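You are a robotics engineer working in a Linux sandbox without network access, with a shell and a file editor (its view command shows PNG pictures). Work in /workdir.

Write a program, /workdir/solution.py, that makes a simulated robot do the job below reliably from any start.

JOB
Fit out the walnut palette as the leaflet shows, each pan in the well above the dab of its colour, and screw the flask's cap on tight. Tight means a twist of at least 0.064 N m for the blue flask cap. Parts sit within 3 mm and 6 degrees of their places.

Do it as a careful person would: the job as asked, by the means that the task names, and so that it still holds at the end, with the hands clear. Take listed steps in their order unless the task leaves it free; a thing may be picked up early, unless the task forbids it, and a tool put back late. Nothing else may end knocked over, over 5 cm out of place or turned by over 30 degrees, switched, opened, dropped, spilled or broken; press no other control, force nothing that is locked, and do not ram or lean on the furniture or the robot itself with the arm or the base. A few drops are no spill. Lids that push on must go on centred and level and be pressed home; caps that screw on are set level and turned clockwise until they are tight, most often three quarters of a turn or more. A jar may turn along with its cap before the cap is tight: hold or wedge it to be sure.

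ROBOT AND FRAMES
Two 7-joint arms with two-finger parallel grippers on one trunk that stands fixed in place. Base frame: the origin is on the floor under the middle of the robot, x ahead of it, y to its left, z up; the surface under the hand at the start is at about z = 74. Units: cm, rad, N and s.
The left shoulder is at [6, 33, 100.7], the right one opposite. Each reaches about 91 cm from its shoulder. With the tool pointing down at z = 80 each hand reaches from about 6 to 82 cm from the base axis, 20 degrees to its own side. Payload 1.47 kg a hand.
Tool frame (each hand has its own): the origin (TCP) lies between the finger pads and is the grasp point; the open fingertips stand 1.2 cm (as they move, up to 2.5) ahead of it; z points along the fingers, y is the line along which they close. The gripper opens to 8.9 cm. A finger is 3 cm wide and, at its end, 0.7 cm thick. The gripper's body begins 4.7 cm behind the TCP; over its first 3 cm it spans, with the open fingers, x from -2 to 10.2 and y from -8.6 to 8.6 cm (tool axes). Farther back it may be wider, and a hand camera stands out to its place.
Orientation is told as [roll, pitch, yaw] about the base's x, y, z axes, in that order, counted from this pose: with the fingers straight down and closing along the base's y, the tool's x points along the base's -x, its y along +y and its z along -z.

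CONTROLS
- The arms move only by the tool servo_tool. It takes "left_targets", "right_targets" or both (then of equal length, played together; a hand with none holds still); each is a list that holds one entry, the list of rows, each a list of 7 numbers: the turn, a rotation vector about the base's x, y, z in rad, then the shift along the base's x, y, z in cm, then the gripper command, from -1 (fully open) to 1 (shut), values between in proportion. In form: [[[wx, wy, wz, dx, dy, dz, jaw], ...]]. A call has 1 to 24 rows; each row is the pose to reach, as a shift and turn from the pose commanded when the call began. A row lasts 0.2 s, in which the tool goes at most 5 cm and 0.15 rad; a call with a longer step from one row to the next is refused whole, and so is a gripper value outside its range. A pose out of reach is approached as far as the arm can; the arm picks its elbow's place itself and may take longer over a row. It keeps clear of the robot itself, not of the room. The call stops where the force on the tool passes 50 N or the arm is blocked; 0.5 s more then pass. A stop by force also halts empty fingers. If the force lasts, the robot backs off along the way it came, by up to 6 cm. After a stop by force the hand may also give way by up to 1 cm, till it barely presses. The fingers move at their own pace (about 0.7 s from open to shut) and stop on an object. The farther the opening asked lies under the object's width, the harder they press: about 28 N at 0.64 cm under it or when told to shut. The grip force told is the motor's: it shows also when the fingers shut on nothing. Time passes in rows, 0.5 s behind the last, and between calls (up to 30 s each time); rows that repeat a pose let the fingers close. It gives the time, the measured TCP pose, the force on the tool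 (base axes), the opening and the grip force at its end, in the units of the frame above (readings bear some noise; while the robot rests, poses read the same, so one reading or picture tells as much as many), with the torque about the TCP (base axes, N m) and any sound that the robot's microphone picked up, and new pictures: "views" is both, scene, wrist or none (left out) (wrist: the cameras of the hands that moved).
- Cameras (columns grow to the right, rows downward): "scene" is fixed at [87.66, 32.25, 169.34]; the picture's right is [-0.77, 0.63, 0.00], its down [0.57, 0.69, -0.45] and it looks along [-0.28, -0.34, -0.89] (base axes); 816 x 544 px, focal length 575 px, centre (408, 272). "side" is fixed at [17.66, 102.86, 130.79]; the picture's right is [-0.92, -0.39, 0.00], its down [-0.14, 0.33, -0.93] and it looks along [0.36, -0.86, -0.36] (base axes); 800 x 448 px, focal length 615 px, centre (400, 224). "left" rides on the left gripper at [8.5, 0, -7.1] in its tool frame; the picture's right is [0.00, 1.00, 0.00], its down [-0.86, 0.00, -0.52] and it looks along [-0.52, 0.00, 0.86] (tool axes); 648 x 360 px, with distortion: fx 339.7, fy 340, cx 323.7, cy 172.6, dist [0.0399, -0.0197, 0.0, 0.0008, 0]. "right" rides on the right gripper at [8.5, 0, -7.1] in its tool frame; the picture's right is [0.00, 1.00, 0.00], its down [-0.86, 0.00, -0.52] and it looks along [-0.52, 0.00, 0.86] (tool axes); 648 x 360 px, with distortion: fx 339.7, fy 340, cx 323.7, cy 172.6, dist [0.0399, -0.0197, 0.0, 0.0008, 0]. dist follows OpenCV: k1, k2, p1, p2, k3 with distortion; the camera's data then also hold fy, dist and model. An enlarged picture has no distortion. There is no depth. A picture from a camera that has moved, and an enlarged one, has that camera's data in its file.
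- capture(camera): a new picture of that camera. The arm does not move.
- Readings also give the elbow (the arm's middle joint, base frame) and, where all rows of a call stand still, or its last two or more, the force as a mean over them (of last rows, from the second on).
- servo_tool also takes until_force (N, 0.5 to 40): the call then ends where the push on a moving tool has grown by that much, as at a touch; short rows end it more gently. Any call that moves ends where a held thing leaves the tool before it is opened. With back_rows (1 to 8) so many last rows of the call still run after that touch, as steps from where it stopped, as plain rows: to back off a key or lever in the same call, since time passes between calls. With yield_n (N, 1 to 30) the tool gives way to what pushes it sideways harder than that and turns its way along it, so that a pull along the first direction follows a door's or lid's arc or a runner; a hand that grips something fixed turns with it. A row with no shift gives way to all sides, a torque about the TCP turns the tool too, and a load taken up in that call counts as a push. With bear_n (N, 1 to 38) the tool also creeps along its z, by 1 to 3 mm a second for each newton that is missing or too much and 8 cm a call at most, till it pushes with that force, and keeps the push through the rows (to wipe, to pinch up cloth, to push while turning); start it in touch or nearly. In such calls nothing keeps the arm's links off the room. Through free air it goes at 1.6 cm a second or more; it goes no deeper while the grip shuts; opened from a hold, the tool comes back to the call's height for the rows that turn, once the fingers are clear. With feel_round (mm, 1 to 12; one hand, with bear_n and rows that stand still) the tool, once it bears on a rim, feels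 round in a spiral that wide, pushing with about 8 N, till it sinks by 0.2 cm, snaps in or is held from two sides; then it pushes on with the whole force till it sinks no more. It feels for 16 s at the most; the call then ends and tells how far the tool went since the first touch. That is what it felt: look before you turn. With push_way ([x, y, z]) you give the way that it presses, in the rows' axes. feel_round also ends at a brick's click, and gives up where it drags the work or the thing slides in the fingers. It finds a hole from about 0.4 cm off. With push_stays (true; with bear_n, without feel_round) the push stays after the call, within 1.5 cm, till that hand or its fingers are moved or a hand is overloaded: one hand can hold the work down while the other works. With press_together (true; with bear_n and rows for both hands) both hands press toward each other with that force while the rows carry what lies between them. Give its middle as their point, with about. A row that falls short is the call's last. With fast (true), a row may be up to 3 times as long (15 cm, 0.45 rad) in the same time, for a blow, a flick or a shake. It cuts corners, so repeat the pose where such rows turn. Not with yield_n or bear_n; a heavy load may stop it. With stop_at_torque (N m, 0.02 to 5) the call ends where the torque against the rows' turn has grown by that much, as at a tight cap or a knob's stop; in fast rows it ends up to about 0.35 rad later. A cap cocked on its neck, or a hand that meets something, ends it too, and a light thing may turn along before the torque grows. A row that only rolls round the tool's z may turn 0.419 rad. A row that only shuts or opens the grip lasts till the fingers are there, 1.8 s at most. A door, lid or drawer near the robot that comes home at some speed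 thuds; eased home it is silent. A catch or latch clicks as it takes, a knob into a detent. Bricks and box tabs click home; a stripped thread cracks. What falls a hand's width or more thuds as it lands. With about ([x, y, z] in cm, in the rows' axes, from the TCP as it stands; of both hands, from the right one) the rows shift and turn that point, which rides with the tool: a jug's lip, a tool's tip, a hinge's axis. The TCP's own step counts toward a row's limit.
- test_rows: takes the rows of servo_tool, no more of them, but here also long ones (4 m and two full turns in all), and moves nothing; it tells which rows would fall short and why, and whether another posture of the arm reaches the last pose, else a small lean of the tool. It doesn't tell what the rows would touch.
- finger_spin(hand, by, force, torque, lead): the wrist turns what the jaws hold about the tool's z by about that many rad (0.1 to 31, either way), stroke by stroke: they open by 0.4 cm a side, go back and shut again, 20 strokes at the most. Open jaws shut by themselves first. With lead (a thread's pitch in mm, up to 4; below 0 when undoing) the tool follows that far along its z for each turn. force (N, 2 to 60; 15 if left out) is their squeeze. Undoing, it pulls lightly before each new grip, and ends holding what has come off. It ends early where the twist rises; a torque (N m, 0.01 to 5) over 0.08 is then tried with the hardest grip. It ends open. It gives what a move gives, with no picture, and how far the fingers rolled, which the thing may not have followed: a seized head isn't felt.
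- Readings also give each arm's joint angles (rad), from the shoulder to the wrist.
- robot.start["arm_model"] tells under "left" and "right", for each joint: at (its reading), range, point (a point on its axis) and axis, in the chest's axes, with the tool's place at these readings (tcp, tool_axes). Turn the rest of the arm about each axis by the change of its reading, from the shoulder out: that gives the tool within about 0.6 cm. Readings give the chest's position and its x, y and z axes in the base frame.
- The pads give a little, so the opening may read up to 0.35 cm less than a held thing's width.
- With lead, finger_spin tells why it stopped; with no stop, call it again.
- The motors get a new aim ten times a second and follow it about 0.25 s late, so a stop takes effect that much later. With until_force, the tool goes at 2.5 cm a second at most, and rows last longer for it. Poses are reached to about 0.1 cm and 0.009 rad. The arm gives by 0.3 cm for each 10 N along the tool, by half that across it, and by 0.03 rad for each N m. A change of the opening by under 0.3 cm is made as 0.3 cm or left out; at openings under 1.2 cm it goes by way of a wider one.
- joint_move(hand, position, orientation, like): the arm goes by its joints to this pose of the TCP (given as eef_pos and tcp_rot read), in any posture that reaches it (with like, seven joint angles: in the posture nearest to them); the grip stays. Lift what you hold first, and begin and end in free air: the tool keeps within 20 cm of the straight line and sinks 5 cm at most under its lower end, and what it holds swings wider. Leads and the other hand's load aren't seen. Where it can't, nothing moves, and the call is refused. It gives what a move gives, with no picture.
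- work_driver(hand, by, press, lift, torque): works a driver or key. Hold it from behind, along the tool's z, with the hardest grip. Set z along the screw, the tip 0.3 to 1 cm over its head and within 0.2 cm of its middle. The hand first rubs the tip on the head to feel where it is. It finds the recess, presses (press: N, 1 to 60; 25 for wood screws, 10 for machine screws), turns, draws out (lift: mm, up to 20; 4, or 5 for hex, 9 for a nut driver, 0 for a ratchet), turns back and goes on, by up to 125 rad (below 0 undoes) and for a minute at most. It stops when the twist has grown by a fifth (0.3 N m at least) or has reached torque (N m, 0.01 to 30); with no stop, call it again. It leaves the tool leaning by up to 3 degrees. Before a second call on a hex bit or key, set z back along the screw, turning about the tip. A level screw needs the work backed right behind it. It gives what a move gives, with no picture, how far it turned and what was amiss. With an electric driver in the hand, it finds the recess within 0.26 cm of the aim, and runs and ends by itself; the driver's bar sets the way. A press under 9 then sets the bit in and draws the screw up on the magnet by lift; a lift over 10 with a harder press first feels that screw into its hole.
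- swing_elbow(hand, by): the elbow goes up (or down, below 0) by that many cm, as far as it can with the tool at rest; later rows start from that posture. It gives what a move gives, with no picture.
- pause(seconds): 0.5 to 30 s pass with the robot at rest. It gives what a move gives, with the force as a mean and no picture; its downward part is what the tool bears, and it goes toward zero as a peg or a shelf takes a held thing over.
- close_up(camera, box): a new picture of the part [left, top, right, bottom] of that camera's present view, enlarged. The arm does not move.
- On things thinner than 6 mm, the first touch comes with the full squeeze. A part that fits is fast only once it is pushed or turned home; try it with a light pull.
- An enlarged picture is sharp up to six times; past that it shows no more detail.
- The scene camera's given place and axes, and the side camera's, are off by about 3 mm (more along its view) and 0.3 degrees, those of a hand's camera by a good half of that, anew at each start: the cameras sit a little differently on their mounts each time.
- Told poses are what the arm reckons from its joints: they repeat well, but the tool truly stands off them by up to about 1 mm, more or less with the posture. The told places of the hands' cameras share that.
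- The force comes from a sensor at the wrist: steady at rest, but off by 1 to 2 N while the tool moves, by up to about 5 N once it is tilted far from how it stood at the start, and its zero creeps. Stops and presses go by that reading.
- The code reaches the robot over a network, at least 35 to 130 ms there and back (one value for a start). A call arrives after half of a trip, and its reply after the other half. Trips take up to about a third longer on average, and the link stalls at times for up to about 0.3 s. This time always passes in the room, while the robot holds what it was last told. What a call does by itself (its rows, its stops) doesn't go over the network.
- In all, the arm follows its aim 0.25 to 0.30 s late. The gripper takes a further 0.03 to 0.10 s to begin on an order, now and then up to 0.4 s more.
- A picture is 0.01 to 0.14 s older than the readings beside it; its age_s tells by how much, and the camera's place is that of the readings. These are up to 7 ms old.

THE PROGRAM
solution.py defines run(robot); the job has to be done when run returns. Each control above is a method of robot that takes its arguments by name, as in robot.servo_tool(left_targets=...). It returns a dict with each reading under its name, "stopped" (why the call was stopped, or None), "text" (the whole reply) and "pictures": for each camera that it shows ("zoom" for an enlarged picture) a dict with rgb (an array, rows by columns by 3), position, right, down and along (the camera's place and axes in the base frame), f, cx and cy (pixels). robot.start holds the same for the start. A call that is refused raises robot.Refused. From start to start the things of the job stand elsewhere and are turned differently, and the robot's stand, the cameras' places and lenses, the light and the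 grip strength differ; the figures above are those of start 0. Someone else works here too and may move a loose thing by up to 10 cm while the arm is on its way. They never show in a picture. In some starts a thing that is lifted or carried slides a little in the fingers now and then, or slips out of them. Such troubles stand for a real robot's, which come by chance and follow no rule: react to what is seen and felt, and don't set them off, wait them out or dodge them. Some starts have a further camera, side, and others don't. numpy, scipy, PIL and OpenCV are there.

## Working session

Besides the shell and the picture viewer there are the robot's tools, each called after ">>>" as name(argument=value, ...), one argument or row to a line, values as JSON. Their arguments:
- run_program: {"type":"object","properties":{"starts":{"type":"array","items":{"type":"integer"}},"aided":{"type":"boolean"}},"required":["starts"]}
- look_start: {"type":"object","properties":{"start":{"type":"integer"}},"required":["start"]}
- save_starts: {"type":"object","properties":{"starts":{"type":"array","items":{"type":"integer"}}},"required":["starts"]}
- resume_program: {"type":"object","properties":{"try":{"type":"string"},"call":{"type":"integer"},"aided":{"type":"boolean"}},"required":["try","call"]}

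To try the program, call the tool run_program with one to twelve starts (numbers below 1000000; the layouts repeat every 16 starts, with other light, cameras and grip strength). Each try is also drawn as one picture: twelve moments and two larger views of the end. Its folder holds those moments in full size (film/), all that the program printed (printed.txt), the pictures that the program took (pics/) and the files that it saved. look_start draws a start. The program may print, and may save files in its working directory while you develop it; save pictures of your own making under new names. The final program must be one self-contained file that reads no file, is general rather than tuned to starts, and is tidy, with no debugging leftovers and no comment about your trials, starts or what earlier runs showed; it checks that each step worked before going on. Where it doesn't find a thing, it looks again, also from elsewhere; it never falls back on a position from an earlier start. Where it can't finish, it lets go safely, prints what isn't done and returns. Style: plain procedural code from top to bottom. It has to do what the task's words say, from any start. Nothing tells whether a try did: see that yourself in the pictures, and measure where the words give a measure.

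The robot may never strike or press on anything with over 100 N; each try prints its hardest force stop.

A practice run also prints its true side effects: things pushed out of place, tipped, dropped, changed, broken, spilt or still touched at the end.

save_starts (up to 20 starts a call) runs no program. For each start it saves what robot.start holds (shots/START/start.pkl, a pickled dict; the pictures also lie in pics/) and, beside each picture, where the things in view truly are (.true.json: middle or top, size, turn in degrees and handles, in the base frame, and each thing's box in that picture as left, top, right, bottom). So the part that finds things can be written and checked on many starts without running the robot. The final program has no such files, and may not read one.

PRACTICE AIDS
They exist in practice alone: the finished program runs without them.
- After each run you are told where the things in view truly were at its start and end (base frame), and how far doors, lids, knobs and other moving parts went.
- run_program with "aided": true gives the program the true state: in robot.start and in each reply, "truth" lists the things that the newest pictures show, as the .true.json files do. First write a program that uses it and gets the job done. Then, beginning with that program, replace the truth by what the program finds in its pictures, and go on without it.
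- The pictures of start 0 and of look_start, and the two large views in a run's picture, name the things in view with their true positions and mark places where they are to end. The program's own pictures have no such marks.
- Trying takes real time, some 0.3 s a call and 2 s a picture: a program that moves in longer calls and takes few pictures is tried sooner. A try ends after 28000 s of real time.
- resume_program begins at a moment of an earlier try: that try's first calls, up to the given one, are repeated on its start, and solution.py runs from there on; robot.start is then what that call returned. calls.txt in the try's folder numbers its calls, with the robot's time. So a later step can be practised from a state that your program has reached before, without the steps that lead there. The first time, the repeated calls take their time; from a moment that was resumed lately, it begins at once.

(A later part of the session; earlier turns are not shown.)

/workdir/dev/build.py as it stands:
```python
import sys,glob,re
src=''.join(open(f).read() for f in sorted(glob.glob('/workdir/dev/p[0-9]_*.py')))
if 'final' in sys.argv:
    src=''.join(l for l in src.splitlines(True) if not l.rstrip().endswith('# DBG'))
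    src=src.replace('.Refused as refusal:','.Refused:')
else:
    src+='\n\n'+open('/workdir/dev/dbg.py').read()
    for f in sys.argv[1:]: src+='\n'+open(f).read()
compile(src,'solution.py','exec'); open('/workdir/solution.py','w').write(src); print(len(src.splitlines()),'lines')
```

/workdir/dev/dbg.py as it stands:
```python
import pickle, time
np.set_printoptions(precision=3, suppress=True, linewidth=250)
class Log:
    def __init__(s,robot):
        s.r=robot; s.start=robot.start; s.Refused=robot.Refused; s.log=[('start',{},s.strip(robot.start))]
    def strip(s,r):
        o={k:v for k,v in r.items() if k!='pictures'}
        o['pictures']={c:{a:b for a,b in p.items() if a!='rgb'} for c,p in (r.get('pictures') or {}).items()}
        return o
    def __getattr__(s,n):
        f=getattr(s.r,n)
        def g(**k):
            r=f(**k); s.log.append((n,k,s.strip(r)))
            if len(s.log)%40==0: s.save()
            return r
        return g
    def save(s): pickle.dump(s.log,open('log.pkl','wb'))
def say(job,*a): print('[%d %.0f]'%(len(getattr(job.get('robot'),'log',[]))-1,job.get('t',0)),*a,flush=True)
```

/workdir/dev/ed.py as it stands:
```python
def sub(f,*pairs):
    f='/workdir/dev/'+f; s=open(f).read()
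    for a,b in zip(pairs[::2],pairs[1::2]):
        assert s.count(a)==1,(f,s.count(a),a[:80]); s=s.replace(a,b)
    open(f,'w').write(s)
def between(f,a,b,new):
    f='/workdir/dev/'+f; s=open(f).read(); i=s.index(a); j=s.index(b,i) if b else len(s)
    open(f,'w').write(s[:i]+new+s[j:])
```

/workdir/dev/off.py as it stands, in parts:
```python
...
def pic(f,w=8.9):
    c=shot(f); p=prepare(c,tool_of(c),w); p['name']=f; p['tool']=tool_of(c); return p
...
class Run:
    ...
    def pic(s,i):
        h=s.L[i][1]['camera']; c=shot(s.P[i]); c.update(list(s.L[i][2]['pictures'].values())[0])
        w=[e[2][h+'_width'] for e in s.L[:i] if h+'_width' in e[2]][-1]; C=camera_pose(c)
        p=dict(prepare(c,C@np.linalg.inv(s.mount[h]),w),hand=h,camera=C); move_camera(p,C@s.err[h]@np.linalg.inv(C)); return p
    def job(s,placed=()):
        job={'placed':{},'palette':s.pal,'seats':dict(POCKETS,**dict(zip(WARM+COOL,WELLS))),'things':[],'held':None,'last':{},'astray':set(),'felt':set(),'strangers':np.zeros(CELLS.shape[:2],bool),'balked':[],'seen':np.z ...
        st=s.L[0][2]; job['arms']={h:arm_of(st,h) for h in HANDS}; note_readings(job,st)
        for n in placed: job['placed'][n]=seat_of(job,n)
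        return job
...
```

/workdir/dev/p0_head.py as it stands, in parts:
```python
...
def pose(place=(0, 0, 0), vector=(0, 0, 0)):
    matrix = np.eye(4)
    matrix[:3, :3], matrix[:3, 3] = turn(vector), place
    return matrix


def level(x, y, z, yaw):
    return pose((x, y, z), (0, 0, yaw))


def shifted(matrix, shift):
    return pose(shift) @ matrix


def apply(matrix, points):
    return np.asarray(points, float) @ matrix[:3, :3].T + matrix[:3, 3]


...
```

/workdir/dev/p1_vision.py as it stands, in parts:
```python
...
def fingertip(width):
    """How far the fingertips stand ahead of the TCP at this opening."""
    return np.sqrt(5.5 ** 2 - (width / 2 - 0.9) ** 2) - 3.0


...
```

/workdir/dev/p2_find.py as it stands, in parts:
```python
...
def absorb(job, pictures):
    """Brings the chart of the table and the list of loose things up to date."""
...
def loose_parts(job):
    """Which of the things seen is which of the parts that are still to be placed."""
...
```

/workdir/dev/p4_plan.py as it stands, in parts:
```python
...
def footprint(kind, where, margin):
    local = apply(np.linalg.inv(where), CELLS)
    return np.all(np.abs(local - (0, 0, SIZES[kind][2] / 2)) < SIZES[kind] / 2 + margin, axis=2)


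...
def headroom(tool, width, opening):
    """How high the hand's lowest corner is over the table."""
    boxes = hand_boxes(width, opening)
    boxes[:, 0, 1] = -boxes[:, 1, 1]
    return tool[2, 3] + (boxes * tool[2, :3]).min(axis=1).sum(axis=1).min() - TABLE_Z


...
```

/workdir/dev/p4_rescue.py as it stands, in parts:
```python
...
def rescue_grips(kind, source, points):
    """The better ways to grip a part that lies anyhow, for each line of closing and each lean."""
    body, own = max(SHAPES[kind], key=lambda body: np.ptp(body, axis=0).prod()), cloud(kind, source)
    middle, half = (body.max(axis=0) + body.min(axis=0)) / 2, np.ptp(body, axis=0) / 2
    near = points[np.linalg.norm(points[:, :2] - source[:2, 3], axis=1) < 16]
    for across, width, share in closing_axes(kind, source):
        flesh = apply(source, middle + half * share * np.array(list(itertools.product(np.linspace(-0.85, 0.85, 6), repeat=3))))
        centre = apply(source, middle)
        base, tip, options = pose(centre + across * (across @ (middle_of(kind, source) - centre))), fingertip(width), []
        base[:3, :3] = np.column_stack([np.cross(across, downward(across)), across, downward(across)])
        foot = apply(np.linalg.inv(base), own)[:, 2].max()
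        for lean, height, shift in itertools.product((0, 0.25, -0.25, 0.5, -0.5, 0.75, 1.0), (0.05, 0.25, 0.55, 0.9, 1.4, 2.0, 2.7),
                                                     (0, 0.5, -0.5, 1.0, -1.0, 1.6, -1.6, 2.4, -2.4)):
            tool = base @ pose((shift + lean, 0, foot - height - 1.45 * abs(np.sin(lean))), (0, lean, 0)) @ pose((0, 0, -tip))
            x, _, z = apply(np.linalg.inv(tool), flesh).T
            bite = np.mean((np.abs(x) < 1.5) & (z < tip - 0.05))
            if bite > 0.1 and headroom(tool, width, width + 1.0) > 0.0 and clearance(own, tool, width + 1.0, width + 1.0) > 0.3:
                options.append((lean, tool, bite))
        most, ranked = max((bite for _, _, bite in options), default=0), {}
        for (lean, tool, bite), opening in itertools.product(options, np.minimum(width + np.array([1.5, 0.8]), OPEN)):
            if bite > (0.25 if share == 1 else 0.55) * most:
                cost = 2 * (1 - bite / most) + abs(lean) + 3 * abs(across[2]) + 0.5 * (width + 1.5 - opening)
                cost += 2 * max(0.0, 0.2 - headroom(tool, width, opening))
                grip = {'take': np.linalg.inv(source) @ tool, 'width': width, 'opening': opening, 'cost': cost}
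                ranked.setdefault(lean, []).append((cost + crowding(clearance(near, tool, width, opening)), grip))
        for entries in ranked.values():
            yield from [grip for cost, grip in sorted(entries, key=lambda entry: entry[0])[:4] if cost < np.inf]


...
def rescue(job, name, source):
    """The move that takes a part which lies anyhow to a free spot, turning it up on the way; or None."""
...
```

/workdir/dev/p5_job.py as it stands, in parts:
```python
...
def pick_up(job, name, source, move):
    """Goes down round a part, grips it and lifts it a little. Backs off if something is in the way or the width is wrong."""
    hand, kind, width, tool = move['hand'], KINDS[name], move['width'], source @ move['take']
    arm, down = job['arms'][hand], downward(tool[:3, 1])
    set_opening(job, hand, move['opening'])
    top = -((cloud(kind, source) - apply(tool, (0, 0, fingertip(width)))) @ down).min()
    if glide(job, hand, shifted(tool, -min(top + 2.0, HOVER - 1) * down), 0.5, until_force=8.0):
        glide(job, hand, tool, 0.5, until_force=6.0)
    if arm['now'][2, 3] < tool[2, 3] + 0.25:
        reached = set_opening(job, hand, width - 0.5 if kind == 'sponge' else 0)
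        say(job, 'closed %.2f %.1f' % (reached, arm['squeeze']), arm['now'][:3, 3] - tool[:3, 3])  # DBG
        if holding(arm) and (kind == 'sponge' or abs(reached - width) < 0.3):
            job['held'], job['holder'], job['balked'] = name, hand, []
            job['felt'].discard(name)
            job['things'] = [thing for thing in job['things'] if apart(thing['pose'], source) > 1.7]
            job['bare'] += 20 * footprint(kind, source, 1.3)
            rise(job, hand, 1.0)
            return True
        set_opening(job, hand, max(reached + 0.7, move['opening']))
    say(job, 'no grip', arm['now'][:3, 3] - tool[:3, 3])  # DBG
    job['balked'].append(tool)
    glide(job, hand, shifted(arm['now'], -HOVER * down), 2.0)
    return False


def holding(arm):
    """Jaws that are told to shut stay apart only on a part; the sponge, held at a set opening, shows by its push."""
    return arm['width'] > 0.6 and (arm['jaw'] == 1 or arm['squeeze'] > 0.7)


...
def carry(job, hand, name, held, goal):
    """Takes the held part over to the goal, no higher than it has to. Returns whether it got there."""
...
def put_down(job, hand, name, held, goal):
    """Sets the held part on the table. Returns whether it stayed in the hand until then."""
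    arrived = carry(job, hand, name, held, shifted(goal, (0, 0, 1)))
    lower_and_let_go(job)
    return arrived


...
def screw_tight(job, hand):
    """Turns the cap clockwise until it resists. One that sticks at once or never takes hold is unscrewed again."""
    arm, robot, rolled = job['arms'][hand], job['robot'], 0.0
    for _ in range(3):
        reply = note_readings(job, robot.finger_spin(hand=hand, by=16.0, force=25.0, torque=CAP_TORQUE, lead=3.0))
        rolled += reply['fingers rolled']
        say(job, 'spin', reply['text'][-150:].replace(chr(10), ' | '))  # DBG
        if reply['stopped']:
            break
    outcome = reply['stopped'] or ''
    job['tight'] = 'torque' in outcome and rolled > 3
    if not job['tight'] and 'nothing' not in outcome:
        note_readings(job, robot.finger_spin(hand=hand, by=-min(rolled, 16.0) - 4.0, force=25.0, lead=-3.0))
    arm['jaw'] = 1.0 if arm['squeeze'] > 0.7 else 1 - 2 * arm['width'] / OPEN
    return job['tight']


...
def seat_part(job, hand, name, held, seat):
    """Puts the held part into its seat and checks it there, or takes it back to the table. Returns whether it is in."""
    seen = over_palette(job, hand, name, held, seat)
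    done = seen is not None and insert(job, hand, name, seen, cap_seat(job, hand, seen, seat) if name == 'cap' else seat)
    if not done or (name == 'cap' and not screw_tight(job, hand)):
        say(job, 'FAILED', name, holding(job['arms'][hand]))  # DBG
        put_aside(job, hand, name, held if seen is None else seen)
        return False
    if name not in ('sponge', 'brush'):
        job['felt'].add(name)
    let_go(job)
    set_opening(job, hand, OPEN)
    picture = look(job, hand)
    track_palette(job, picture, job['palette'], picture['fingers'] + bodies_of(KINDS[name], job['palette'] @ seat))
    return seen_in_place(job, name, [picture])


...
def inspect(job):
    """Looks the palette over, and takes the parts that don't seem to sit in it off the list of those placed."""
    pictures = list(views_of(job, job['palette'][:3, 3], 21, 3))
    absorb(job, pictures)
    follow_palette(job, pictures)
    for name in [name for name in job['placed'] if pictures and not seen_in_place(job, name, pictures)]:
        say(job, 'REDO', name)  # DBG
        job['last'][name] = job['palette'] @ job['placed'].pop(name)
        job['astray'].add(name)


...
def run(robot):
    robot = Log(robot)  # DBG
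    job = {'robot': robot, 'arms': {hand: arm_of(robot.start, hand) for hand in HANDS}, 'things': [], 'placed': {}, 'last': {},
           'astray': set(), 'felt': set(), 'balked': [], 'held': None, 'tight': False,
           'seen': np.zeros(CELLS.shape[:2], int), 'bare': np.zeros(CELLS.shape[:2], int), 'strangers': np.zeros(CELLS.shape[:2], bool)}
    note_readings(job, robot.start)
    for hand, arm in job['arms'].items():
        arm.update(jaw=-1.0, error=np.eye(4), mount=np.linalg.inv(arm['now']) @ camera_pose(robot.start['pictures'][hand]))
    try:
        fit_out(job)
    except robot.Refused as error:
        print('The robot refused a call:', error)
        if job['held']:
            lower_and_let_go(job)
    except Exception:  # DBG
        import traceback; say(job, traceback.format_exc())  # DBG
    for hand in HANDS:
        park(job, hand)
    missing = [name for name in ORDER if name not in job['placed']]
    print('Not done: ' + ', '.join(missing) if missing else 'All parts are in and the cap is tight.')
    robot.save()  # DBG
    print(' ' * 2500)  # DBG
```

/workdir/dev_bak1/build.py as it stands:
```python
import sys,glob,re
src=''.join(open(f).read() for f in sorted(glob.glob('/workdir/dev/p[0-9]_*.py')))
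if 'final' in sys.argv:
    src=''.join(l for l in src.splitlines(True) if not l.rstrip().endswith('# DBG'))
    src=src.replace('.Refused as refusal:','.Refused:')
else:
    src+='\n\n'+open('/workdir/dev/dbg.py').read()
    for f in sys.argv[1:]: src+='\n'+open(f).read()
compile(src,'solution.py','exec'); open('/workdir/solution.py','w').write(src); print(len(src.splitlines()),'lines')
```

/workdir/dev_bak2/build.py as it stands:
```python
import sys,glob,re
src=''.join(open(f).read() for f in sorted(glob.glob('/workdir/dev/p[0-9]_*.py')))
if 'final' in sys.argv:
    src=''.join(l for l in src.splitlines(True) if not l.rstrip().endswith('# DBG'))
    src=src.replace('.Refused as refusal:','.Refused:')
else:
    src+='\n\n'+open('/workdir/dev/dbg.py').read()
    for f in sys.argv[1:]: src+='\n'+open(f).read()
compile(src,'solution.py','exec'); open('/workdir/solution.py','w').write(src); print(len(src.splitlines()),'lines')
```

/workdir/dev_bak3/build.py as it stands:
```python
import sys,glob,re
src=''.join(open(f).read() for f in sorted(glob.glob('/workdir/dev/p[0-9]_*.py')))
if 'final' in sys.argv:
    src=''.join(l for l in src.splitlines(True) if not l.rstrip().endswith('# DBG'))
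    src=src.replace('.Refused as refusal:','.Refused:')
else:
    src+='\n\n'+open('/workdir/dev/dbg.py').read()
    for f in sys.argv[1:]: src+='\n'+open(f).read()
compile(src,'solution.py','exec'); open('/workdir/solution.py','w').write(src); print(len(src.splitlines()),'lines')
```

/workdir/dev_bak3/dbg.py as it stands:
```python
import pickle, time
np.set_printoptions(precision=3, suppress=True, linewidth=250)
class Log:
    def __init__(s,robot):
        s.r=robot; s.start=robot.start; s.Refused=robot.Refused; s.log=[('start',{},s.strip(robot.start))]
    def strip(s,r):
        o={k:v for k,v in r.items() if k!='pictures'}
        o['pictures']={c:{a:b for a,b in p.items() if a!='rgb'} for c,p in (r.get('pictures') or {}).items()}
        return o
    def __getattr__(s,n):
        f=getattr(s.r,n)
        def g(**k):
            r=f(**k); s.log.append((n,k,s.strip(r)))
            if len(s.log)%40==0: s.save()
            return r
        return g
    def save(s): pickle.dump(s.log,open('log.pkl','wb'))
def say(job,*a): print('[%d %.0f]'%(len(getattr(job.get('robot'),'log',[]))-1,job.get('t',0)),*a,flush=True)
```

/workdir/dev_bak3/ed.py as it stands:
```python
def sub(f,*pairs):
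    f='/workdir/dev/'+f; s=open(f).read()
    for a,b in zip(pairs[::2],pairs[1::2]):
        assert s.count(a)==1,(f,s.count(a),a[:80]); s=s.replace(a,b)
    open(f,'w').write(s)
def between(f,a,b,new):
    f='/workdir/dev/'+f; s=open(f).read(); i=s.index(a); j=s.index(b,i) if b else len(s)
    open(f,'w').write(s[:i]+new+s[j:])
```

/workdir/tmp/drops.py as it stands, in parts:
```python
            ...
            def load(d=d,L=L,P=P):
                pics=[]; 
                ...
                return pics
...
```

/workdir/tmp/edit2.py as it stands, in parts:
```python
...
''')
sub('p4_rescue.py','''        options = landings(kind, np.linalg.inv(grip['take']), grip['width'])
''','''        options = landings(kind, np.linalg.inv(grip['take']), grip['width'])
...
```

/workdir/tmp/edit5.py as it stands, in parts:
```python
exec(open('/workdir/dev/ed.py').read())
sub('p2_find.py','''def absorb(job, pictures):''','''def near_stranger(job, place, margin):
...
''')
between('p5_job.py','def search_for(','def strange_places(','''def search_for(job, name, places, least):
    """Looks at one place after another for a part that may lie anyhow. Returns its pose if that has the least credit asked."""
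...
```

```bash
cd /workdir && cat > tmp/e10.py <<'EOF'
exec(open('/workdir/dev/off.py').read())
R=Run('022_start53'); job=R.job(('purple','pink','red'))
pics=[R.pic(i) for i in R.first]; absorb(job,pics)
job['things']=[t for n,t in loose_parts(job).items() if n!='orange']
job['bare']+=20*footprint('pan',level(58.7,36.2,74,0),2)
def lying(x,y,z,vec,yaw): return job['palette']@level(x,y,z,yaw)@pose(vector=vec)@pose((0,0,-0.59))
cases={'side in flask pocket':lying(10.37,4.31,1.55,(0,np.pi/2,0),0),'end in flask pocket':lying(9.8,4.3,2.1,(np.pi/2,0,0),0),
 'flat in sponge pocket':lying(4.3,5.3,1.79,(0,0,0),np.pi/2),'flat in cup pocket':lying(9.8,-3.5,1.79,(0,0,0),0.4),'upside down in cup pocket':lying(9.8,-3.5,1.79,(np.pi,0,0),0.4),
 'flat in dish pocket':lying(4.3,-2,2.19,(0,0,0),0.3),'wrong well':lying(-10.2,1.3,2.19,(0,0,0),0),'flat in flask pocket':lying(9.8,3.7,1.19,(0,0,0),0)}
for k,W in cases.items():
    t=time.time(); m=rescue(job,'orange',W)
    if m:
        T=W@m['take']; tip=apply(T,(0,0,fingertip(m['width'])))
        print(k,m['hand'],'cost %.2f w %.2f lean %.2f tip z %.2f'%(m['cost'],m['width'],np.arccos(-T[2,2]*.9999),tip[2]-76),'%.1fs'%(time.time()-t))
    else: print(k,None)
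EOF
python3 tmp/e10.py; cat > tmp/fix.py <<'EOF'
exec(open('/workdir/dev/ed.py').read())
sub('p4_rescue.py', "(0.05, 0.25, 0.55, 0.9, 1.4, 2.0, 2.7)", "(0.05, 0.25, 0.55, 0.9, 1.5, 2.0, 2.7)", "(0.25 if share == 1 else 0.55)", "(0.15 if share == 1 else 0.55)")
EOF
python3 tmp/fix.py; echo after; python3 tmp/e10.py
```

```text
side in flask pocket None
end in flask pocket right cost 4.61 w 1.90 lean 0.01 tip z 0.60 2.8s
flat in sponge pocket None
flat in cup pocket None
upside down in cup pocket None
flat in dish pocket right cost 1.95 w 1.90 lean 0.01 tip z 0.15 1.3s
wrong well right cost 1.95 w 1.90 lean 0.01 tip z 0.15 1.3s
flat in flask pocket None
after
side in flask pocket right cost 5.70 w 3.00 lean 0.01 tip z 0.10 1.9s
end in flask pocket right cost 4.32 w 1.90 lean 1.00 tip z 1.82 2.5s
flat in sponge pocket left cost 2.86 w 1.90 lean 0.01 tip z 0.10 1.4s
flat in cup pocket left cost 2.86 w 1.90 lean 0.01 tip z 0.10 1.3s
upside down in cup pocket left cost 18.93 w 1.90 lean 0.01 tip z 0.10 1.2s
flat in dish pocket right cost 1.95 w 1.90 lean 0.01 tip z 0.15 1.5s
wrong well right cost 1.95 w 1.90 lean 0.01 tip z 0.15 1.4s
flat in flask pocket None
```

```bash
cd /workdir && cat > tmp/fix.py <<'EOF'
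exec(open('/workdir/dev/ed.py').read())
sub('p4_rescue.py', "                cost += 2 * max(0.0, 0.2 - headroom(tool, width, opening))\n",
 "                cost += 2 * max(0.0, 0.2 - headroom(tool, width, opening)) + 3 * (bite < 0.25 * most)\n")
sub('p5_job.py',
"    job['balked'].append(tool)\n", "    print(f'{name}: no grip, looking again')\n    job['balked'].append(tool)\n",
"    job['tight'] = 'torque' in outcome and rolled > 3\n", "    job['tight'] = 'torque' in outcome and rolled > 3\n    print(f'cap: fingers rolled {rolled:.1f} rad; {outcome or \"it never resisted\"}')\n",
"        say(job, 'FAILED', name, holding(job['arms'][hand]))  # DBG\n", "        say(job, 'FAILED', name, holding(job['arms'][hand]))  # DBG\n        print(f'{name}: ' + ('not in, taking it back to the table' if holding(job['arms'][hand]) else 'slipped out of the fingers'))\n",
"    arrived = carry(job, hand, name, held, shifted(goal, (0, 0, 1)))\n", "    arrived = carry(job, hand, name, held, shifted(goal, (0, 0, 1)))\n    if not holding(job['arms'][hand]):\n        print(f'{name}: slipped out of the fingers on the way to a free spot')\n",
"        say(job, 'REDO', name)  # DBG\n", "        say(job, 'REDO', name)  # DBG\n        print(f'{name}: does not seem to sit in its place, looking closer')\n",
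"""    except robot.Refused as error:
        print('The robot refused a call:', error)
""", """    except Exception as error:
        import traceback; say(job, traceback.format_exc())  # DBG
        print('Stopped:', error)
""",
"""    except Exception:  # DBG
        import traceback; say(job, traceback.format_exc())  # DBG
""", "")
EOF
python3 tmp/fix.py; python3 tmp/e10.py; python3 - <<'EOF'
import pickle,glob,collections,re
C=collections.Counter()
for d in sorted(glob.glob('/workdir/runs/0[12][682]_start*')):
    try: L=pickle.load(open(d+'/log.pkl','rb'))
    except Exception: continue
    for n,k,r in L[1:]:
        for key in r:
            if 'sound' in key or 'heard' in key: C[(d.split('/')[-1][:3],n,key,str(r[key])[:70])]+=1
        if n=='finger_spin': last=r
for k,v in C.items(): print(k,v)
print(last['text'][-900:])
EOF
```

```text
side in flask pocket right cost 8.70 w 3.00 lean 0.01 tip z 0.10 1.8s
end in flask pocket right cost 4.33 w 1.90 lean 1.00 tip z 1.82 2.5s
flat in sponge pocket left cost 5.86 w 1.90 lean 0.01 tip z 0.10 1.4s
flat in cup pocket left cost 5.86 w 1.90 lean 0.01 tip z 0.10 1.3s
upside down in cup pocket left cost 21.93 w 1.90 lean 0.01 tip z 0.10 1.2s
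flat in dish pocket right cost 1.95 w 1.90 lean 0.01 tip z 0.15 1.5s
wrong well right cost 1.95 w 1.90 lean 0.01 tip z 0.15 1.5s
flat in flask pocket None
('022', 'servo_tool', 'heard', 'thud') 5
t: 1564.3
left_eef_pos: [33.11, 42.97, 105.05]
left_tcp_rot: [0.0, 0.005, 1.197]
left_contact_force: [0.2, 0.0, 0.5]
left_mean force: [0.21, 0.1, 0.57]
left_moment: [-0.01, -0.01, -0.01]
left_width: 8.87
left_finger_force: 0.1
left_joint angles: [-0.309, -0.654, -0.033, 2.374, -0.017, 1.426, -2.278]
left_elbow: [-7.1, 29.0, 127.1]
right_eef_pos: [50.31, -14.34, 82.71]
right_tcp_rot: [-0.011, -0.007, 2.429]
right_contact_force: [0.4, 0.1, -0.7]
right_mean force: [0.39, 0.15, -0.69]
right_moment: [0.0, 0.09, -0.03]
right_width: 3.81
right_finger_force: 0.1
right_joint angles: [0.309, 0.234, 0.089, 2.189, -0.016, 0.714, 1.119]
right_elbow: [17.2, -28.9, 128.0]
chest position: [-0.02, -0.01, 100.71]
chest axes: [[1.0, 0.0, 0.0], [0.0, 1.0, 0.0], [0.0, 0.0, 1.0]]
fingers rolled: 12.392
strokes: 6
stopped: the twist at the wrist rose to the torque asked for
```

```bash
cd /workdir && python3 dev/build.py && rm -rf dev_bak4 && cp -r dev dev_bak4
```

```text
1736 lines
```

>>> run_program(
  starts=[48,51,54,55,56,58,60,62,49,52],
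  aided=true,
)

```text
start 48: the program ran to its end; ended at 753 s after 449 calls; force stops 0; side effects: none; picture: runs/023_start48/film.png
truly, at the start (base frame, cm): walnut palette middle [61.3, -14.7, 75.0], turned -90.0 degrees; yellow whole pan middle [56.8, 5.1, 74.6], turned -3.0 degrees; orange whole pan middle [42.4, 16.8, 74.6], turned -61.0 degrees; red whole pan middle [59.3, 19.5, 74.6], turned -145.0 degrees; pink whole pan middle [62.0, 4.8, 74.6], turned 75.0 degrees; purple whole pan middle [68.3, 7.6, 74.6], turned 143.0 degrees; green whole pan middle [51.0, 9.9, 74.6], turned 39.0 degrees; teal whole pan middle [71.2, 13.3, 74.6], turned 145.0 degrees; blue whole pan middle [40.2, 9.2, 74.6], turned 87.0 degrees; brown whole pan middle [76.1, 0.9, 74.6], turned -40.0 degrees; black whole pan middle [76.6, 27.5, 74.6], turned -137.0 degrees; china mixing dish middle [45.6, -28.6, 74.7], turned 156.0 degrees; blotting sponge middle [74.5, -19.2, 75.1], turned 107.0 degrees; steel water cup middle [60.4, -55.5, 75.6], turned 144.0 degrees; water flask middle [43.8, -7.4, 77.2], turned 46.0 degrees; travel brush middle [63.5, -39.6, 74.6], turned 43.0 degrees
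truly, at the end (base frame, cm): walnut palette middle [61.3, -14.7, 75.0], turned -90.0 degrees; yellow whole pan middle [62.6, -4.5, 76.2], turned -90.0 degrees; orange whole pan middle [62.6, -7.0, 76.2], turned -90.0 degrees; red whole pan middle [62.6, -9.5, 76.2], turned -90.0 degrees; pink whole pan middle [62.6, -12.0, 76.2], turned 90.0 degrees; purple whole pan middle [62.6, -14.5, 76.2], turned 89.0 degrees; green whole pan middle [56.8, -4.5, 76.2], turned 90.0 degrees; teal whole pan middle [56.8, -7.0, 76.2], turned 90.0 degrees; blue whole pan middle [56.8, -9.4, 76.2], turned 90.0 degrees; brown whole pan middle [56.8, -12.0, 76.2], turned -90.0 degrees; black whole pan middle [56.7, -14.5, 76.2], turned 90.0 degrees; china mixing dish middle [59.1, -19.0, 76.3], turned 90.0 degrees; blotting sponge middle [66.6, -19.0, 76.3], turned 90.0 degrees; steel water cup middle [57.7, -24.4, 76.8], turned 142.0 degrees; water flask middle [64.9, -24.5, 77.8], turned 90.0 degrees; travel brush middle [67.3, -9.4, 76.2], turned -90.0 degrees

start 51: the program ran to its end; ended at 745 s after 452 calls; force stops 0; side effects: none; picture: runs/023_start51/film.png
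truly, at the start (base frame, cm): walnut palette middle [65.3, 5.2, 75.0], turned -91.0 degrees; yellow whole pan middle [79.2, 10.6, 74.6], turned 59.0 degrees; orange whole pan middle [79.6, 40.1, 74.6], turned 160.0 degrees; red whole pan middle [49.6, 27.2, 74.6], turned -106.0 degrees; pink whole pan middle [68.0, 29.2, 74.6], turned 153.0 degrees; purple whole pan middle [54.5, 32.2, 74.6], turned 172.0 degrees; green whole pan middle [75.8, 32.9, 74.6], turned -60.0 degrees; teal whole pan middle [77.5, 27.6, 74.6], turned 44.0 degrees; blue whole pan middle [61.8, 40.2, 74.6], turned 116.0 degrees; brown whole pan middle [59.4, 23.6, 74.6], turned -72.0 degrees; black whole pan middle [77.7, 21.5, 74.6], turned 148.0 degrees; china mixing dish middle [48.2, 7.0, 74.7], turned -147.0 degrees; blotting sponge middle [59.9, -25.5, 75.1], turned -113.0 degrees; steel water cup middle [43.7, -12.3, 75.6], turned -129.0 degrees; water flask middle [80.1, -26.4, 77.2], turned -56.0 degrees; travel brush middle [62.0, -15.9, 74.6], turned -38.0 degrees
truly, at the end (base frame, cm): walnut palette middle [65.3, 5.2, 75.0], turned -91.0 degrees; yellow whole pan middle [66.8, 15.4, 76.2], turned 89.0 degrees; orange whole pan middle [66.7, 12.8, 76.2], turned -91.0 degrees; red whole pan middle [66.6, 10.4, 76.2], turned -91.0 degrees; pink whole pan middle [66.6, 7.9, 76.2], turned 89.0 degrees; purple whole pan middle [66.5, 5.3, 76.2], turned 89.0 degrees; green whole pan middle [61.0, 15.5, 76.2], turned -91.0 degrees; teal whole pan middle [60.9, 12.9, 76.2], turned 89.0 degrees; blue whole pan middle [60.8, 10.5, 76.2], turned 89.0 degrees; brown whole pan middle [60.8, 8.0, 76.2], turned -91.0 degrees; black whole pan middle [60.8, 5.4, 76.2], turned 89.0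 degrees; china mixing dish middle [63.1, 0.9, 76.3], turned -91.0 degrees; blotting sponge middle [70.4, 0.7, 76.3], turned -91.0 degrees; steel water cup middle [61.5, -4.5, 76.8], turned -134.0 degrees; water flask middle [68.8, -4.7, 77.8], turned -90.0 degrees; travel brush middle [71.4, 10.4, 76.2], turned -91.0 degrees

start 54: the program ran to its end; ended at 686 s after 452 calls; force stops 0; side effects: none; picture: runs/023_start54/film.png
truly, at the start (base frame, cm): walnut palette middle [57.8, -4.0, 75.0], turned -97.0 degrees; yellow whole pan middle [39.0, 24.5, 74.6], turned -32.0 degrees; orange whole pan middle [42.4, 1.7, 74.6], turned 40.0 degrees; red whole pan middle [58.3, 24.4, 74.6], turned 160.0 degrees; pink whole pan middle [52.3, 28.7, 74.6], turned -6.0 degrees; purple whole pan middle [71.1, 7.4, 74.6], turned -13.0 degrees; green whole pan middle [41.0, 10.4, 74.6], turned 33.0 degrees; teal whole pan middle [65.2, 14.6, 74.6], turned -75.0 degrees; blue whole pan middle [57.2, 13.1, 74.6], turned -137.0 degrees; brown whole pan middle [66.6, 19.0, 74.6], turned -111.0 degrees; black whole pan middle [39.9, -9.8, 74.6], turned 57.0 degrees; china mixing dish middle [39.2, -18.7, 74.7], turned -65.0 degrees; blotting sponge middle [63.1, -21.5, 75.1], turned 162.0 degrees; steel water cup middle [50.2, -22.6, 75.6], turned -6.0 degrees; water flask middle [52.3, -47.8, 77.2], turned -150.0 degrees; travel brush middle [71.9, -21.2, 74.6], turned -69.0 degrees
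truly, at the end (base frame, cm): walnut palette middle [57.8, -4.0, 75.0], turned -97.0 degrees; yellow whole pan middle [60.4, 6.0, 76.2], turned -97.0 degrees; orange whole pan middle [60.1, 3.5, 76.2], turned 83.0 degrees; red whole pan middle [59.8, 1.0, 76.2], turned 83.0 degrees; pink whole pan middle [59.4, -1.5, 76.2], turned -98.0 degrees; purple whole pan middle [59.1, -4.0, 76.2], turned -97.0 degrees; green whole pan middle [54.6, 6.7, 76.2], turned 83.0 degrees; teal whole pan middle [54.3, 4.2, 76.2], turned -97.0 degrees; blue whole pan middle [54.0, 1.7, 76.2], turned -97.0 degrees; brown whole pan middle [53.7, -0.8, 76.2], turned -97.0 degrees; black whole pan middle [53.3, -3.3, 76.2], turned 83.0 degrees; china mixing dish middle [55.1, -8.0, 76.3], turned -97.0 degrees; blotting sponge middle [62.5, -9.0, 76.3], turned -97.0 degrees; steel water cup middle [53.1, -13.3, 76.8], turned -9.0 degrees; water flask middle [60.2, -14.2, 77.8], turned -97.0 degrees; travel brush middle [64.4, 0.3, 76.2], turned -98.0 degrees

start 55: the program ran to its end; ended at 722 s after 435 calls; force stops 0; side effects: none; picture: runs/023_start55/film.png
truly, at the start (base frame, cm): walnut palette middle [55.5, 2.9, 75.0], turned -92.0 degrees; yellow whole pan middle [57.0, 31.7, 74.6], turned 47.0 degrees; orange whole pan middle [67.1, 21.1, 74.6], turned 64.0 degrees; red whole pan middle [64.7, 28.2, 74.6], turned -123.0 degrees; pink whole pan middle [73.3, 30.9, 74.6], turned 98.0 degrees; purple whole pan middle [32.1, 44.2, 74.6], turned 132.0 degrees; green whole pan middle [59.1, 23.8, 74.6], turned 132.0 degrees; teal whole pan middle [32.4, 16.5, 74.6], turned -71.0 degrees; blue whole pan middle [42.3, 26.4, 74.6], turned -59.0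 degrees; brown whole pan middle [40.0, 10.3, 74.6], turned -8.0 degrees; black whole pan middle [49.2, 43.3, 74.6], turned 47.0 degrees; china mixing dish middle [39.4, -28.2, 74.7], turned -141.0 degrees; blotting sponge middle [45.9, -16.9, 75.1], turned 165.0 degrees; steel water cup middle [68.8, 8.1, 75.6], turned 33.0 degrees; water flask middle [69.4, -4.7, 77.2], turned 60.0 degrees; travel brush middle [67.4, -18.7, 74.6], turned 83.0 degrees
truly, at the end (base frame, cm): walnut palette middle [55.5, 2.9, 75.0], turned -92.0 degrees; yellow whole pan middle [57.1, 13.1, 76.2], turned 88.0 degrees; orange whole pan middle [57.0, 10.5, 76.2], turned 88.0 degrees; red whole pan middle [57.0, 8.0, 76.2], turned -92.0 degrees; pink whole pan middle [56.9, 5.5, 76.2], turned 88.0 degrees; purple whole pan middle [56.9, 3.0, 76.2], turned 88.0 degrees; green whole pan middle [51.3, 13.2, 76.2], turned 88.0 degrees; teal whole pan middle [51.3, 10.7, 76.2], turned -92.0 degrees; blue whole pan middle [51.2, 8.2, 76.2], turned -92.0 degrees; brown whole pan middle [51.1, 5.7, 76.2], turned -92.0 degrees; black whole pan middle [51.1, 3.2, 76.2], turned 88.0 degrees; china mixing dish middle [53.3, -1.4, 76.3], turned -91.0 degrees; blotting sponge middle [60.7, -1.5, 76.3], turned 88.0 degrees; steel water cup middle [51.7, -6.8, 76.8], turned 29.0 degrees; water flask middle [58.9, -7.0, 77.8], turned -91.0 degrees; travel brush middle [61.7, 7.9, 76.2], turned -91.0 degrees

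start 56: the program ran to its end; ended at 759 s after 490 calls; force stops 0; side effects: none; picture: runs/023_start56/film.png
truly, at the start (base frame, cm): walnut palette middle [54.6, -11.1, 75.0], turned -89.0 degrees; yellow whole pan middle [52.3, 17.7, 74.6], turned -41.0 degrees; orange whole pan middle [63.0, 9.8, 74.6], turned 85.0 degrees; red whole pan middle [74.9, 21.7, 74.6], turned 132.0 degrees; pink whole pan middle [38.5, -5.2, 74.6], turned 24.0 degrees; purple whole pan middle [66.0, 23.3, 74.6], turned -142.0 degrees; green whole pan middle [39.8, -12.5, 74.6], turned -45.0 degrees; teal whole pan middle [55.6, 11.0, 74.6], turned -88.0 degrees; blue whole pan middle [30.0, 19.7, 74.6], turned 118.0 degrees; brown whole pan middle [48.4, 9.4, 74.6], turned -45.0 degrees; black whole pan middle [59.0, 17.6, 74.6], turned 72.0 degrees; china mixing dish middle [41.8, -41.8, 74.7], turned 41.0 degrees; blotting sponge middle [48.6, -32.7, 75.1], turned -94.0 degrees; steel water cup middle [71.4, -40.3, 75.6], turned -146.0 degrees; water flask middle [69.3, -28.1, 77.2], turned 36.0 degrees; travel brush middle [70.5, -9.3, 74.6], turned 119.0 degrees
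truly, at the end (base frame, cm): walnut palette middle [54.6, -11.1, 75.0], turned -89.0 degrees; yellow whole pan middle [55.8, -0.8, 76.2], turned -90.0 degrees; orange whole pan middle [55.8, -3.3, 76.2], turned 90.0 degrees; red whole pan middle [55.9, -5.9, 76.2], turned 91.0 degrees; pink whole pan middle [55.9, -8.4, 76.2], turned 91.0 degrees; purple whole pan middle [55.9, -10.9, 76.2], turned 91.0 degrees; green whole pan middle [49.9, -0.9, 76.2], turned -89.0 degrees; teal whole pan middle [50.0, -3.4, 76.2], turned -89.0 degrees; blue whole pan middle [50.1, -5.9, 76.2], turned 91.0 degrees; brown whole pan middle [50.0, -8.4, 76.2], turned -89.0 degrees; black whole pan middle [50.1, -11.0, 76.2], turned 91.0 degrees; china mixing dish middle [52.5, -15.4, 76.3], turned 91.0 degrees; blotting sponge middle [60.0, -15.2, 76.3], turned -89.0 degrees; steel water cup middle [51.2, -21.0, 76.8], turned -146.0 degrees; water flask middle [58.4, -20.8, 77.8], turned 91.0 degrees; travel brush middle [60.5, -5.9, 76.2], turned -89.0 degrees

start 58: the program ran to its end; ended at 713 s after 430 calls; force stops 0; side effects: none; picture: runs/023_start58/film.png
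truly, at the start (base frame, cm): walnut palette middle [48.4, -3.7, 75.0], turned -170.0 degrees; yellow whole pan middle [56.7, 35.6, 74.6], turned -157.0 degrees; orange whole pan middle [59.7, 10.5, 74.6], turned -123.0 degrees; red whole pan middle [48.0, 38.9, 74.6], turned 116.0 degrees; pink whole pan middle [51.7, 9.5, 74.6], turned -80.0 degrees; purple whole pan middle [44.6, 9.9, 74.6], turned 155.0 degrees; green whole pan middle [44.7, 15.3, 74.6], turned -174.0 degrees; teal whole pan middle [69.4, 33.3, 74.6], turned 72.0 degrees; blue whole pan middle [32.5, 12.5, 74.6], turned 169.0 degrees; brown whole pan middle [60.2, 27.1, 74.6], turned 38.0 degrees; black whole pan middle [66.3, -0.4, 74.6], turned -72.0 degrees; china mixing dish middle [45.8, -29.2, 74.7], turned 19.0 degrees; blotting sponge middle [60.4, -32.8, 75.1], turned 75.0 degrees; steel water cup middle [52.2, -19.8, 75.6], turned 77.0 degrees; water flask middle [58.5, -23.4, 77.2], turned 11.0 degrees; travel brush middle [73.8, -27.2, 74.6], turned -61.0 degrees
truly, at the end (base frame, cm): walnut palette middle [48.4, -3.6, 75.0], turned -170.0 degrees; yellow whole pan middle [58.7, -3.1, 76.2], turned -170.0 degrees; orange whole pan middle [56.2, -3.6, 76.2], turned -170.0 degrees; red whole pan middle [53.8, -4.0, 76.2], turned 9.0 degrees; pink whole pan middle [51.3, -4.4, 76.2], turned -170.0 degrees; purple whole pan middle [48.9, -4.8, 76.2], turned -170.0 degrees; green whole pan middle [57.7, 2.6, 76.2], turned -170.0 degrees; teal whole pan middle [55.2, 2.1, 76.2], turned 10.0 degrees; blue whole pan middle [52.8, 1.7, 76.2], turned -170.0 degrees; brown whole pan middle [50.3, 1.3, 76.2], turned 10.0 degrees; black whole pan middle [47.9, 0.9, 76.2], turned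 10.0 degrees; china mixing dish middle [43.8, -2.3, 76.3], turned 10.0 degrees; blotting sponge middle [45.1, -9.6, 76.3], turned -170.0 degrees; steel water cup middle [38.2, -1.9, 76.8], turned 127.0 degrees; water flask middle [39.4, -9.0, 77.8], turned 11.0 degrees; travel brush middle [54.3, -8.6, 76.2], turned -170.0 degrees

start 60: the program ran to its end; ended at 743 s after 479 calls; force stops 0; side effects: none; picture: runs/023_start60/film.png
truly, at the start (base frame, cm): walnut palette middle [42.6, 4.6, 75.0], turned -145.0 degrees; yellow whole pan middle [41.2, 23.1, 74.6], turned 20.0 degrees; orange whole pan middle [54.6, 33.9, 74.6], turned -17.0 degrees; red whole pan middle [72.3, 15.8, 74.6], turned 122.0 degrees; pink whole pan middle [68.0, 40.0, 74.6], turned 57.0 degrees; purple whole pan middle [66.0, 29.7, 74.6], turned 54.0 degrees; green whole pan middle [56.7, 24.4, 74.6], turned 94.0 degrees; teal whole pan middle [38.4, 28.7, 74.6], turned -158.0 degrees; blue whole pan middle [61.2, 9.9, 74.6], turned -55.0 degrees; brown whole pan middle [63.1, 21.6, 74.6], turned -75.0 degrees; black whole pan middle [47.8, 43.7, 74.6], turned 149.0 degrees; china mixing dish middle [56.7, -14.0, 74.7], turned -78.0 degrees; blotting sponge middle [64.6, -5.4, 75.1], turned 100.0 degrees; steel water cup middle [35.9, -19.0, 75.6], turned 7.0 degrees; water flask middle [51.1, -29.2, 77.2], turned -43.0 degrees; travel brush middle [73.3, -13.1, 74.6], turned 82.0 degrees
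truly, at the end (base frame, cm): walnut palette middle [42.6, 4.6, 75.0], turned -145.0 degrees; yellow whole pan middle [51.7, 9.4, 76.2], turned 35.0 degrees; orange whole pan middle [49.6, 7.9, 76.2], turned 35.0 degrees; red whole pan middle [47.6, 6.5, 76.2], turned 35.0 degrees; pink whole pan middle [45.5, 5.1, 76.2], turned 35.0 degrees; purple whole pan middle [43.6, 3.6, 76.2], turned 35.0 degrees; green whole pan middle [48.4, 14.1, 76.2], turned 35.0 degrees; teal whole pan middle [46.3, 12.7, 76.2], turned -145.0 degrees; blue whole pan middle [44.3, 11.2, 76.2], turned -145.0 degrees; brown whole pan middle [42.2, 9.9, 76.2], turned -145.0 degrees; black whole pan middle [40.2, 8.4, 76.2], turned 35.0 degrees; china mixing dish middle [37.9, 3.8, 76.3], turned 35.0 degrees; blotting sponge middle [42.1, -2.2, 76.3], turned 35.0 degrees; steel water cup middle [32.6, 1.8, 76.8], turned 39.0 degrees; water flask middle [36.7, -4.1, 77.8], turned 36.0 degrees; travel brush middle [50.2, 2.6, 76.2], turned -145.0 degrees

start 62: the program ran to its end; ended at 792 s after 471 calls; force stops 0; side effects: none; picture: runs/023_start62/film.png
truly, at the start (base frame, cm): walnut palette middle [56.1, -4.7, 75.0], turned -95.0 degrees; yellow whole pan middle [32.3, 13.6, 74.6], turned -172.0 degrees; orange whole pan middle [68.4, 25.6, 74.6], turned 7.0 degrees; red whole pan middle [50.1, 15.2, 74.6], turned 159.0 degrees; pink whole pan middle [71.7, 19.4, 74.6], turned -101.0 degrees; purple whole pan middle [55.3, 18.7, 74.6], turned 26.0 degrees; green whole pan middle [33.3, -9.1, 74.6], turned -69.0 degrees; teal whole pan middle [58.3, 30.5, 74.6], turned -167.0 degrees; blue whole pan middle [66.8, 15.9, 74.6], turned 131.0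 degrees; brown whole pan middle [51.7, 28.0, 74.6], turned -110.0 degrees; black whole pan middle [72.2, 9.2, 74.6], turned -48.0 degrees; china mixing dish middle [57.9, -32.3, 74.7], turned 138.0 degrees; blotting sponge middle [49.1, -32.6, 75.1], turned -141.0 degrees; steel water cup middle [68.1, -32.3, 75.6], turned 70.0 degrees; water flask middle [60.2, 13.2, 77.2], turned -160.0 degrees; travel brush middle [70.7, -1.5, 74.6], turned -120.0 degrees
truly, at the end (base frame, cm): walnut palette middle [56.1, -4.7, 75.0], turned -95.0 degrees; yellow whole pan middle [58.3, 5.4, 76.2], turned -95.0 degrees; orange whole pan middle [58.0, 2.9, 76.2], turned -95.0 degrees; red whole pan middle [57.8, 0.4, 76.2], turned 85.0 degrees; pink whole pan middle [57.6, -2.2, 76.2], turned -95.0 degrees; purple whole pan middle [57.4, -4.7, 76.2], turned 85.0 degrees; green whole pan middle [52.5, 5.9, 76.2], turned -95.0 degrees; teal whole pan middle [52.3, 3.4, 76.2], turned 85.0 degrees; blue whole pan middle [52.1, 0.9, 76.2], turned -95.0 degrees; brown whole pan middle [51.8, -1.6, 76.2], turned -95.0 degrees; black whole pan middle [51.6, -4.1, 76.2], turned -95.0 degrees; china mixing dish middle [53.6, -8.8, 76.3], turned 85.0 degrees; blotting sponge middle [61.0, -9.5, 76.3], turned -95.0 degrees; steel water cup middle [51.7, -14.1, 76.8], turned 107.0 degrees; water flask middle [58.9, -14.8, 77.8], turned -94.0 degrees; travel brush middle [62.6, -0.1, 76.2], turned -95.0 degrees

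start 49: the program ran to its end; ended at 748 s after 436 calls; force stops 0; side effects: none; picture: runs/023_start49/film.png
truly, at the start (base frame, cm): walnut palette middle [43.2, -17.2, 75.0], turned -179.0 degrees; yellow whole pan middle [37.0, 1.8, 74.6], turned 118.0 degrees; orange whole pan middle [49.0, 24.1, 74.6], turned 16.0 degrees; red whole pan middle [39.9, 8.7, 74.6], turned 4.0 degrees; pink whole pan middle [54.3, 3.0, 74.6], turned 57.0 degrees; purple whole pan middle [68.8, -13.3, 74.6], turned 8.0 degrees; green whole pan middle [48.9, 16.1, 74.6], turned -41.0 degrees; teal whole pan middle [59.8, -8.0, 74.6], turned -70.0 degrees; blue whole pan middle [72.1, 18.1, 74.6], turned 119.0 degrees; brown whole pan middle [49.9, 8.5, 74.6], turned 75.0 degrees; black whole pan middle [68.0, 11.2, 74.6], turned -148.0 degrees; china mixing dish middle [54.7, -46.0, 74.7], turned 168.0 degrees; blotting sponge middle [44.8, -35.9, 75.1], turned -129.0 degrees; steel water cup middle [75.7, -48.7, 75.6], turned 72.0 degrees; water flask middle [57.4, -32.0, 77.2], turned -4.0 degrees; travel brush middle [68.9, -35.3, 74.6], turned 119.0 degrees
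truly, at the end (base frame, cm): walnut palette middle [43.2, -17.2, 75.0], turned -179.0 degrees; yellow whole pan middle [53.4, -18.3, 76.2], turned 1.0 degrees; orange whole pan middle [50.9, -18.4, 76.2], turned -179.0 degrees; red whole pan middle [48.4, -18.4, 76.2], turned 1.0 degrees; pink whole pan middle [45.9, -18.5, 76.2], turned 1.0 degrees; purple whole pan middle [43.4, -18.5, 76.2], turned 1.0 degrees; green whole pan middle [53.4, -12.6, 76.2], turned 1.0 degrees; teal whole pan middle [50.8, -12.6, 76.2], turned 1.0 degrees; blue whole pan middle [48.3, -12.6, 76.2], turned 1.0 degrees; brown whole pan middle [45.9, -12.7, 76.2], turned 1.0 degrees; black whole pan middle [43.4, -12.7, 76.2], turned -179.0 degrees; china mixing dish middle [38.9, -15.2, 76.3], turned -179.0 degrees; blotting sponge middle [39.0, -22.6, 76.3], turned -179.0 degrees; steel water cup middle [33.3, -13.9, 76.8], turned 122.0 degrees; water flask middle [33.5, -21.0, 77.8], turned 1.0 degrees; travel brush middle [48.5, -23.1, 76.2], turned -179.0 degrees

start 52: the program ran to its end; ended at 793 s after 515 calls; force stops 0; side effects: none; picture: runs/023_start52/film.png
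truly, at the start (base frame, cm): walnut palette middle [60.4, -16.4, 75.0], turned -88.0 degrees; yellow whole pan middle [68.3, 20.2, 74.6], turned 18.0 degrees; orange whole pan middle [53.1, 1.7, 74.6], turned -11.0 degrees; red whole pan middle [72.0, 5.7, 74.6], turned -79.0 degrees; pink whole pan middle [44.8, -25.1, 74.6], turned -1.0 degrees; purple whole pan middle [59.8, 17.3, 74.6], turned -161.0 degrees; green whole pan middle [53.4, 22.5, 74.6], turned -18.0 degrees; teal whole pan middle [62.5, 8.8, 74.6], turned 126.0 degrees; blue whole pan middle [34.0, 7.7, 74.6], turned 147.0 degrees; brown whole pan middle [75.2, -15.1, 74.6], turned -57.0 degrees; black whole pan middle [38.3, 0.8, 74.6], turned 105.0 degrees; china mixing dish middle [42.2, -33.2, 74.7], turned 20.0 degrees; blotting sponge middle [73.8, -26.9, 75.1], turned -177.0 degrees; steel water cup middle [59.9, -54.5, 75.6], turned -180.0 degrees; water flask middle [49.7, -46.3, 77.2], turned -7.0 degrees; travel brush middle [64.4, -40.9, 74.6], turned 116.0 degrees
truly, at the end (base frame, cm): walnut palette middle [60.4, -16.4, 75.0], turned -89.0 degrees; yellow whole pan middle [61.5, -6.2, 76.2], turned -89.0 degrees; orange whole pan middle [61.5, -8.7, 76.2], turned -89.0 degrees; red whole pan middle [61.6, -11.2, 76.2], turned -89.0 degrees; pink whole pan middle [61.6, -13.7, 76.2], turned 91.0 degrees; purple whole pan middle [61.7, -16.2, 76.2], turned 91.0 degrees; green whole pan middle [55.7, -6.4, 76.2], turned -89.0 degrees; teal whole pan middle [55.7, -8.8, 76.2], turned 91.0 degrees; blue whole pan middle [55.7, -11.3, 76.2], turned 91.0 degrees; brown whole pan middle [55.8, -13.8, 76.2], turned 92.0 degrees; black whole pan middle [55.8, -16.4, 76.2], turned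 91.0 degrees; china mixing dish middle [58.3, -20.7, 76.3], turned 91.0 degrees; blotting sponge middle [65.8, -20.6, 76.3], turned -89.0 degrees; steel water cup middle [57.1, -26.3, 76.8], turned -179.0 degrees; water flask middle [64.3, -26.2, 77.8], turned 92.0 degrees; travel brush middle [66.2, -11.1, 76.2], turned -89.0 degrees
```

```bash
cd /workdir && python3 tmp/summ.py 023 120 | grep -v 'FALLEN.*score \(1\.\|0.9\)' | grep -v 'no grip, look'
```

```text
== 023_start48
  tries cap2 relays 1
   [431 721 fingers rolled: 11.694 | strokes: 6 | stopped: the twist at the wrist rose to th
   All parts are in and the cap is tight.
== 023_start49
  tries  relays 0
   [416 714 fingers rolled: 12.374 | strokes: 7 | stopped: the twist at the wrist rose to th
   All parts are in and the cap is tight.
== 023_start51
  tries cap2 relays 1
   [433 717 fingers rolled: 12.322 | strokes: 7 | stopped: the twist at the wrist rose to th
   All parts are in and the cap is tight.
== 023_start52
  tries cap8 relays 1
   [497 762 fingers rolled: 11.694 | strokes: 6 | stopped: the twist at the wrist rose to th
   All parts are in and the cap is tight.
== 023_start54
  tries cap2 relays 0
   [432 653 fingers rolled: 12.287 | strokes: 7 | stopped: the twist at the wrist rose to th
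   [451 679] SEATED flask [ 0.00 -0.00 0.00] [ 0.00 -0.00 -0.00] [0.58 1.29]
   All parts are in and the cap is tight.
== 023_start55
  tries  relays 0
   [415 690 fingers rolled: 12.2 | strokes: 6 | stopped: the twist at the wrist rose to the 
   All parts are in and the cap is tight.
== 023_start56
  tries cap8 relays 0
   [470 722 fingers rolled: 11.676 | strokes: 6 | stopped: the twist at the wrist rose to th
   All parts are in and the cap is tight.
== 023_start58
  tries  relays 0
   [410 680 fingers rolled: 12.392 | strokes: 6 | stopped: the twist at the wrist rose to th
   All parts are in and the cap is tight.
== 023_start60
  tries  relays 0
   [113 193] no grip [ 0.04 -0.02 0.10]
   [460 717 fingers rolled: 12.147 | strokes: 6 | stopped: the twist at the wrist rose to th
   All parts are in and the cap is tight.
== 023_start62
  tries  relays 0
   [179 302] no grip [0.01 0.07 0.03]
   [451 757 fingers rolled: 12.287 | strokes: 7 | stopped: the twist at the wrist rose to th
   All parts are in and the cap is tight.
```

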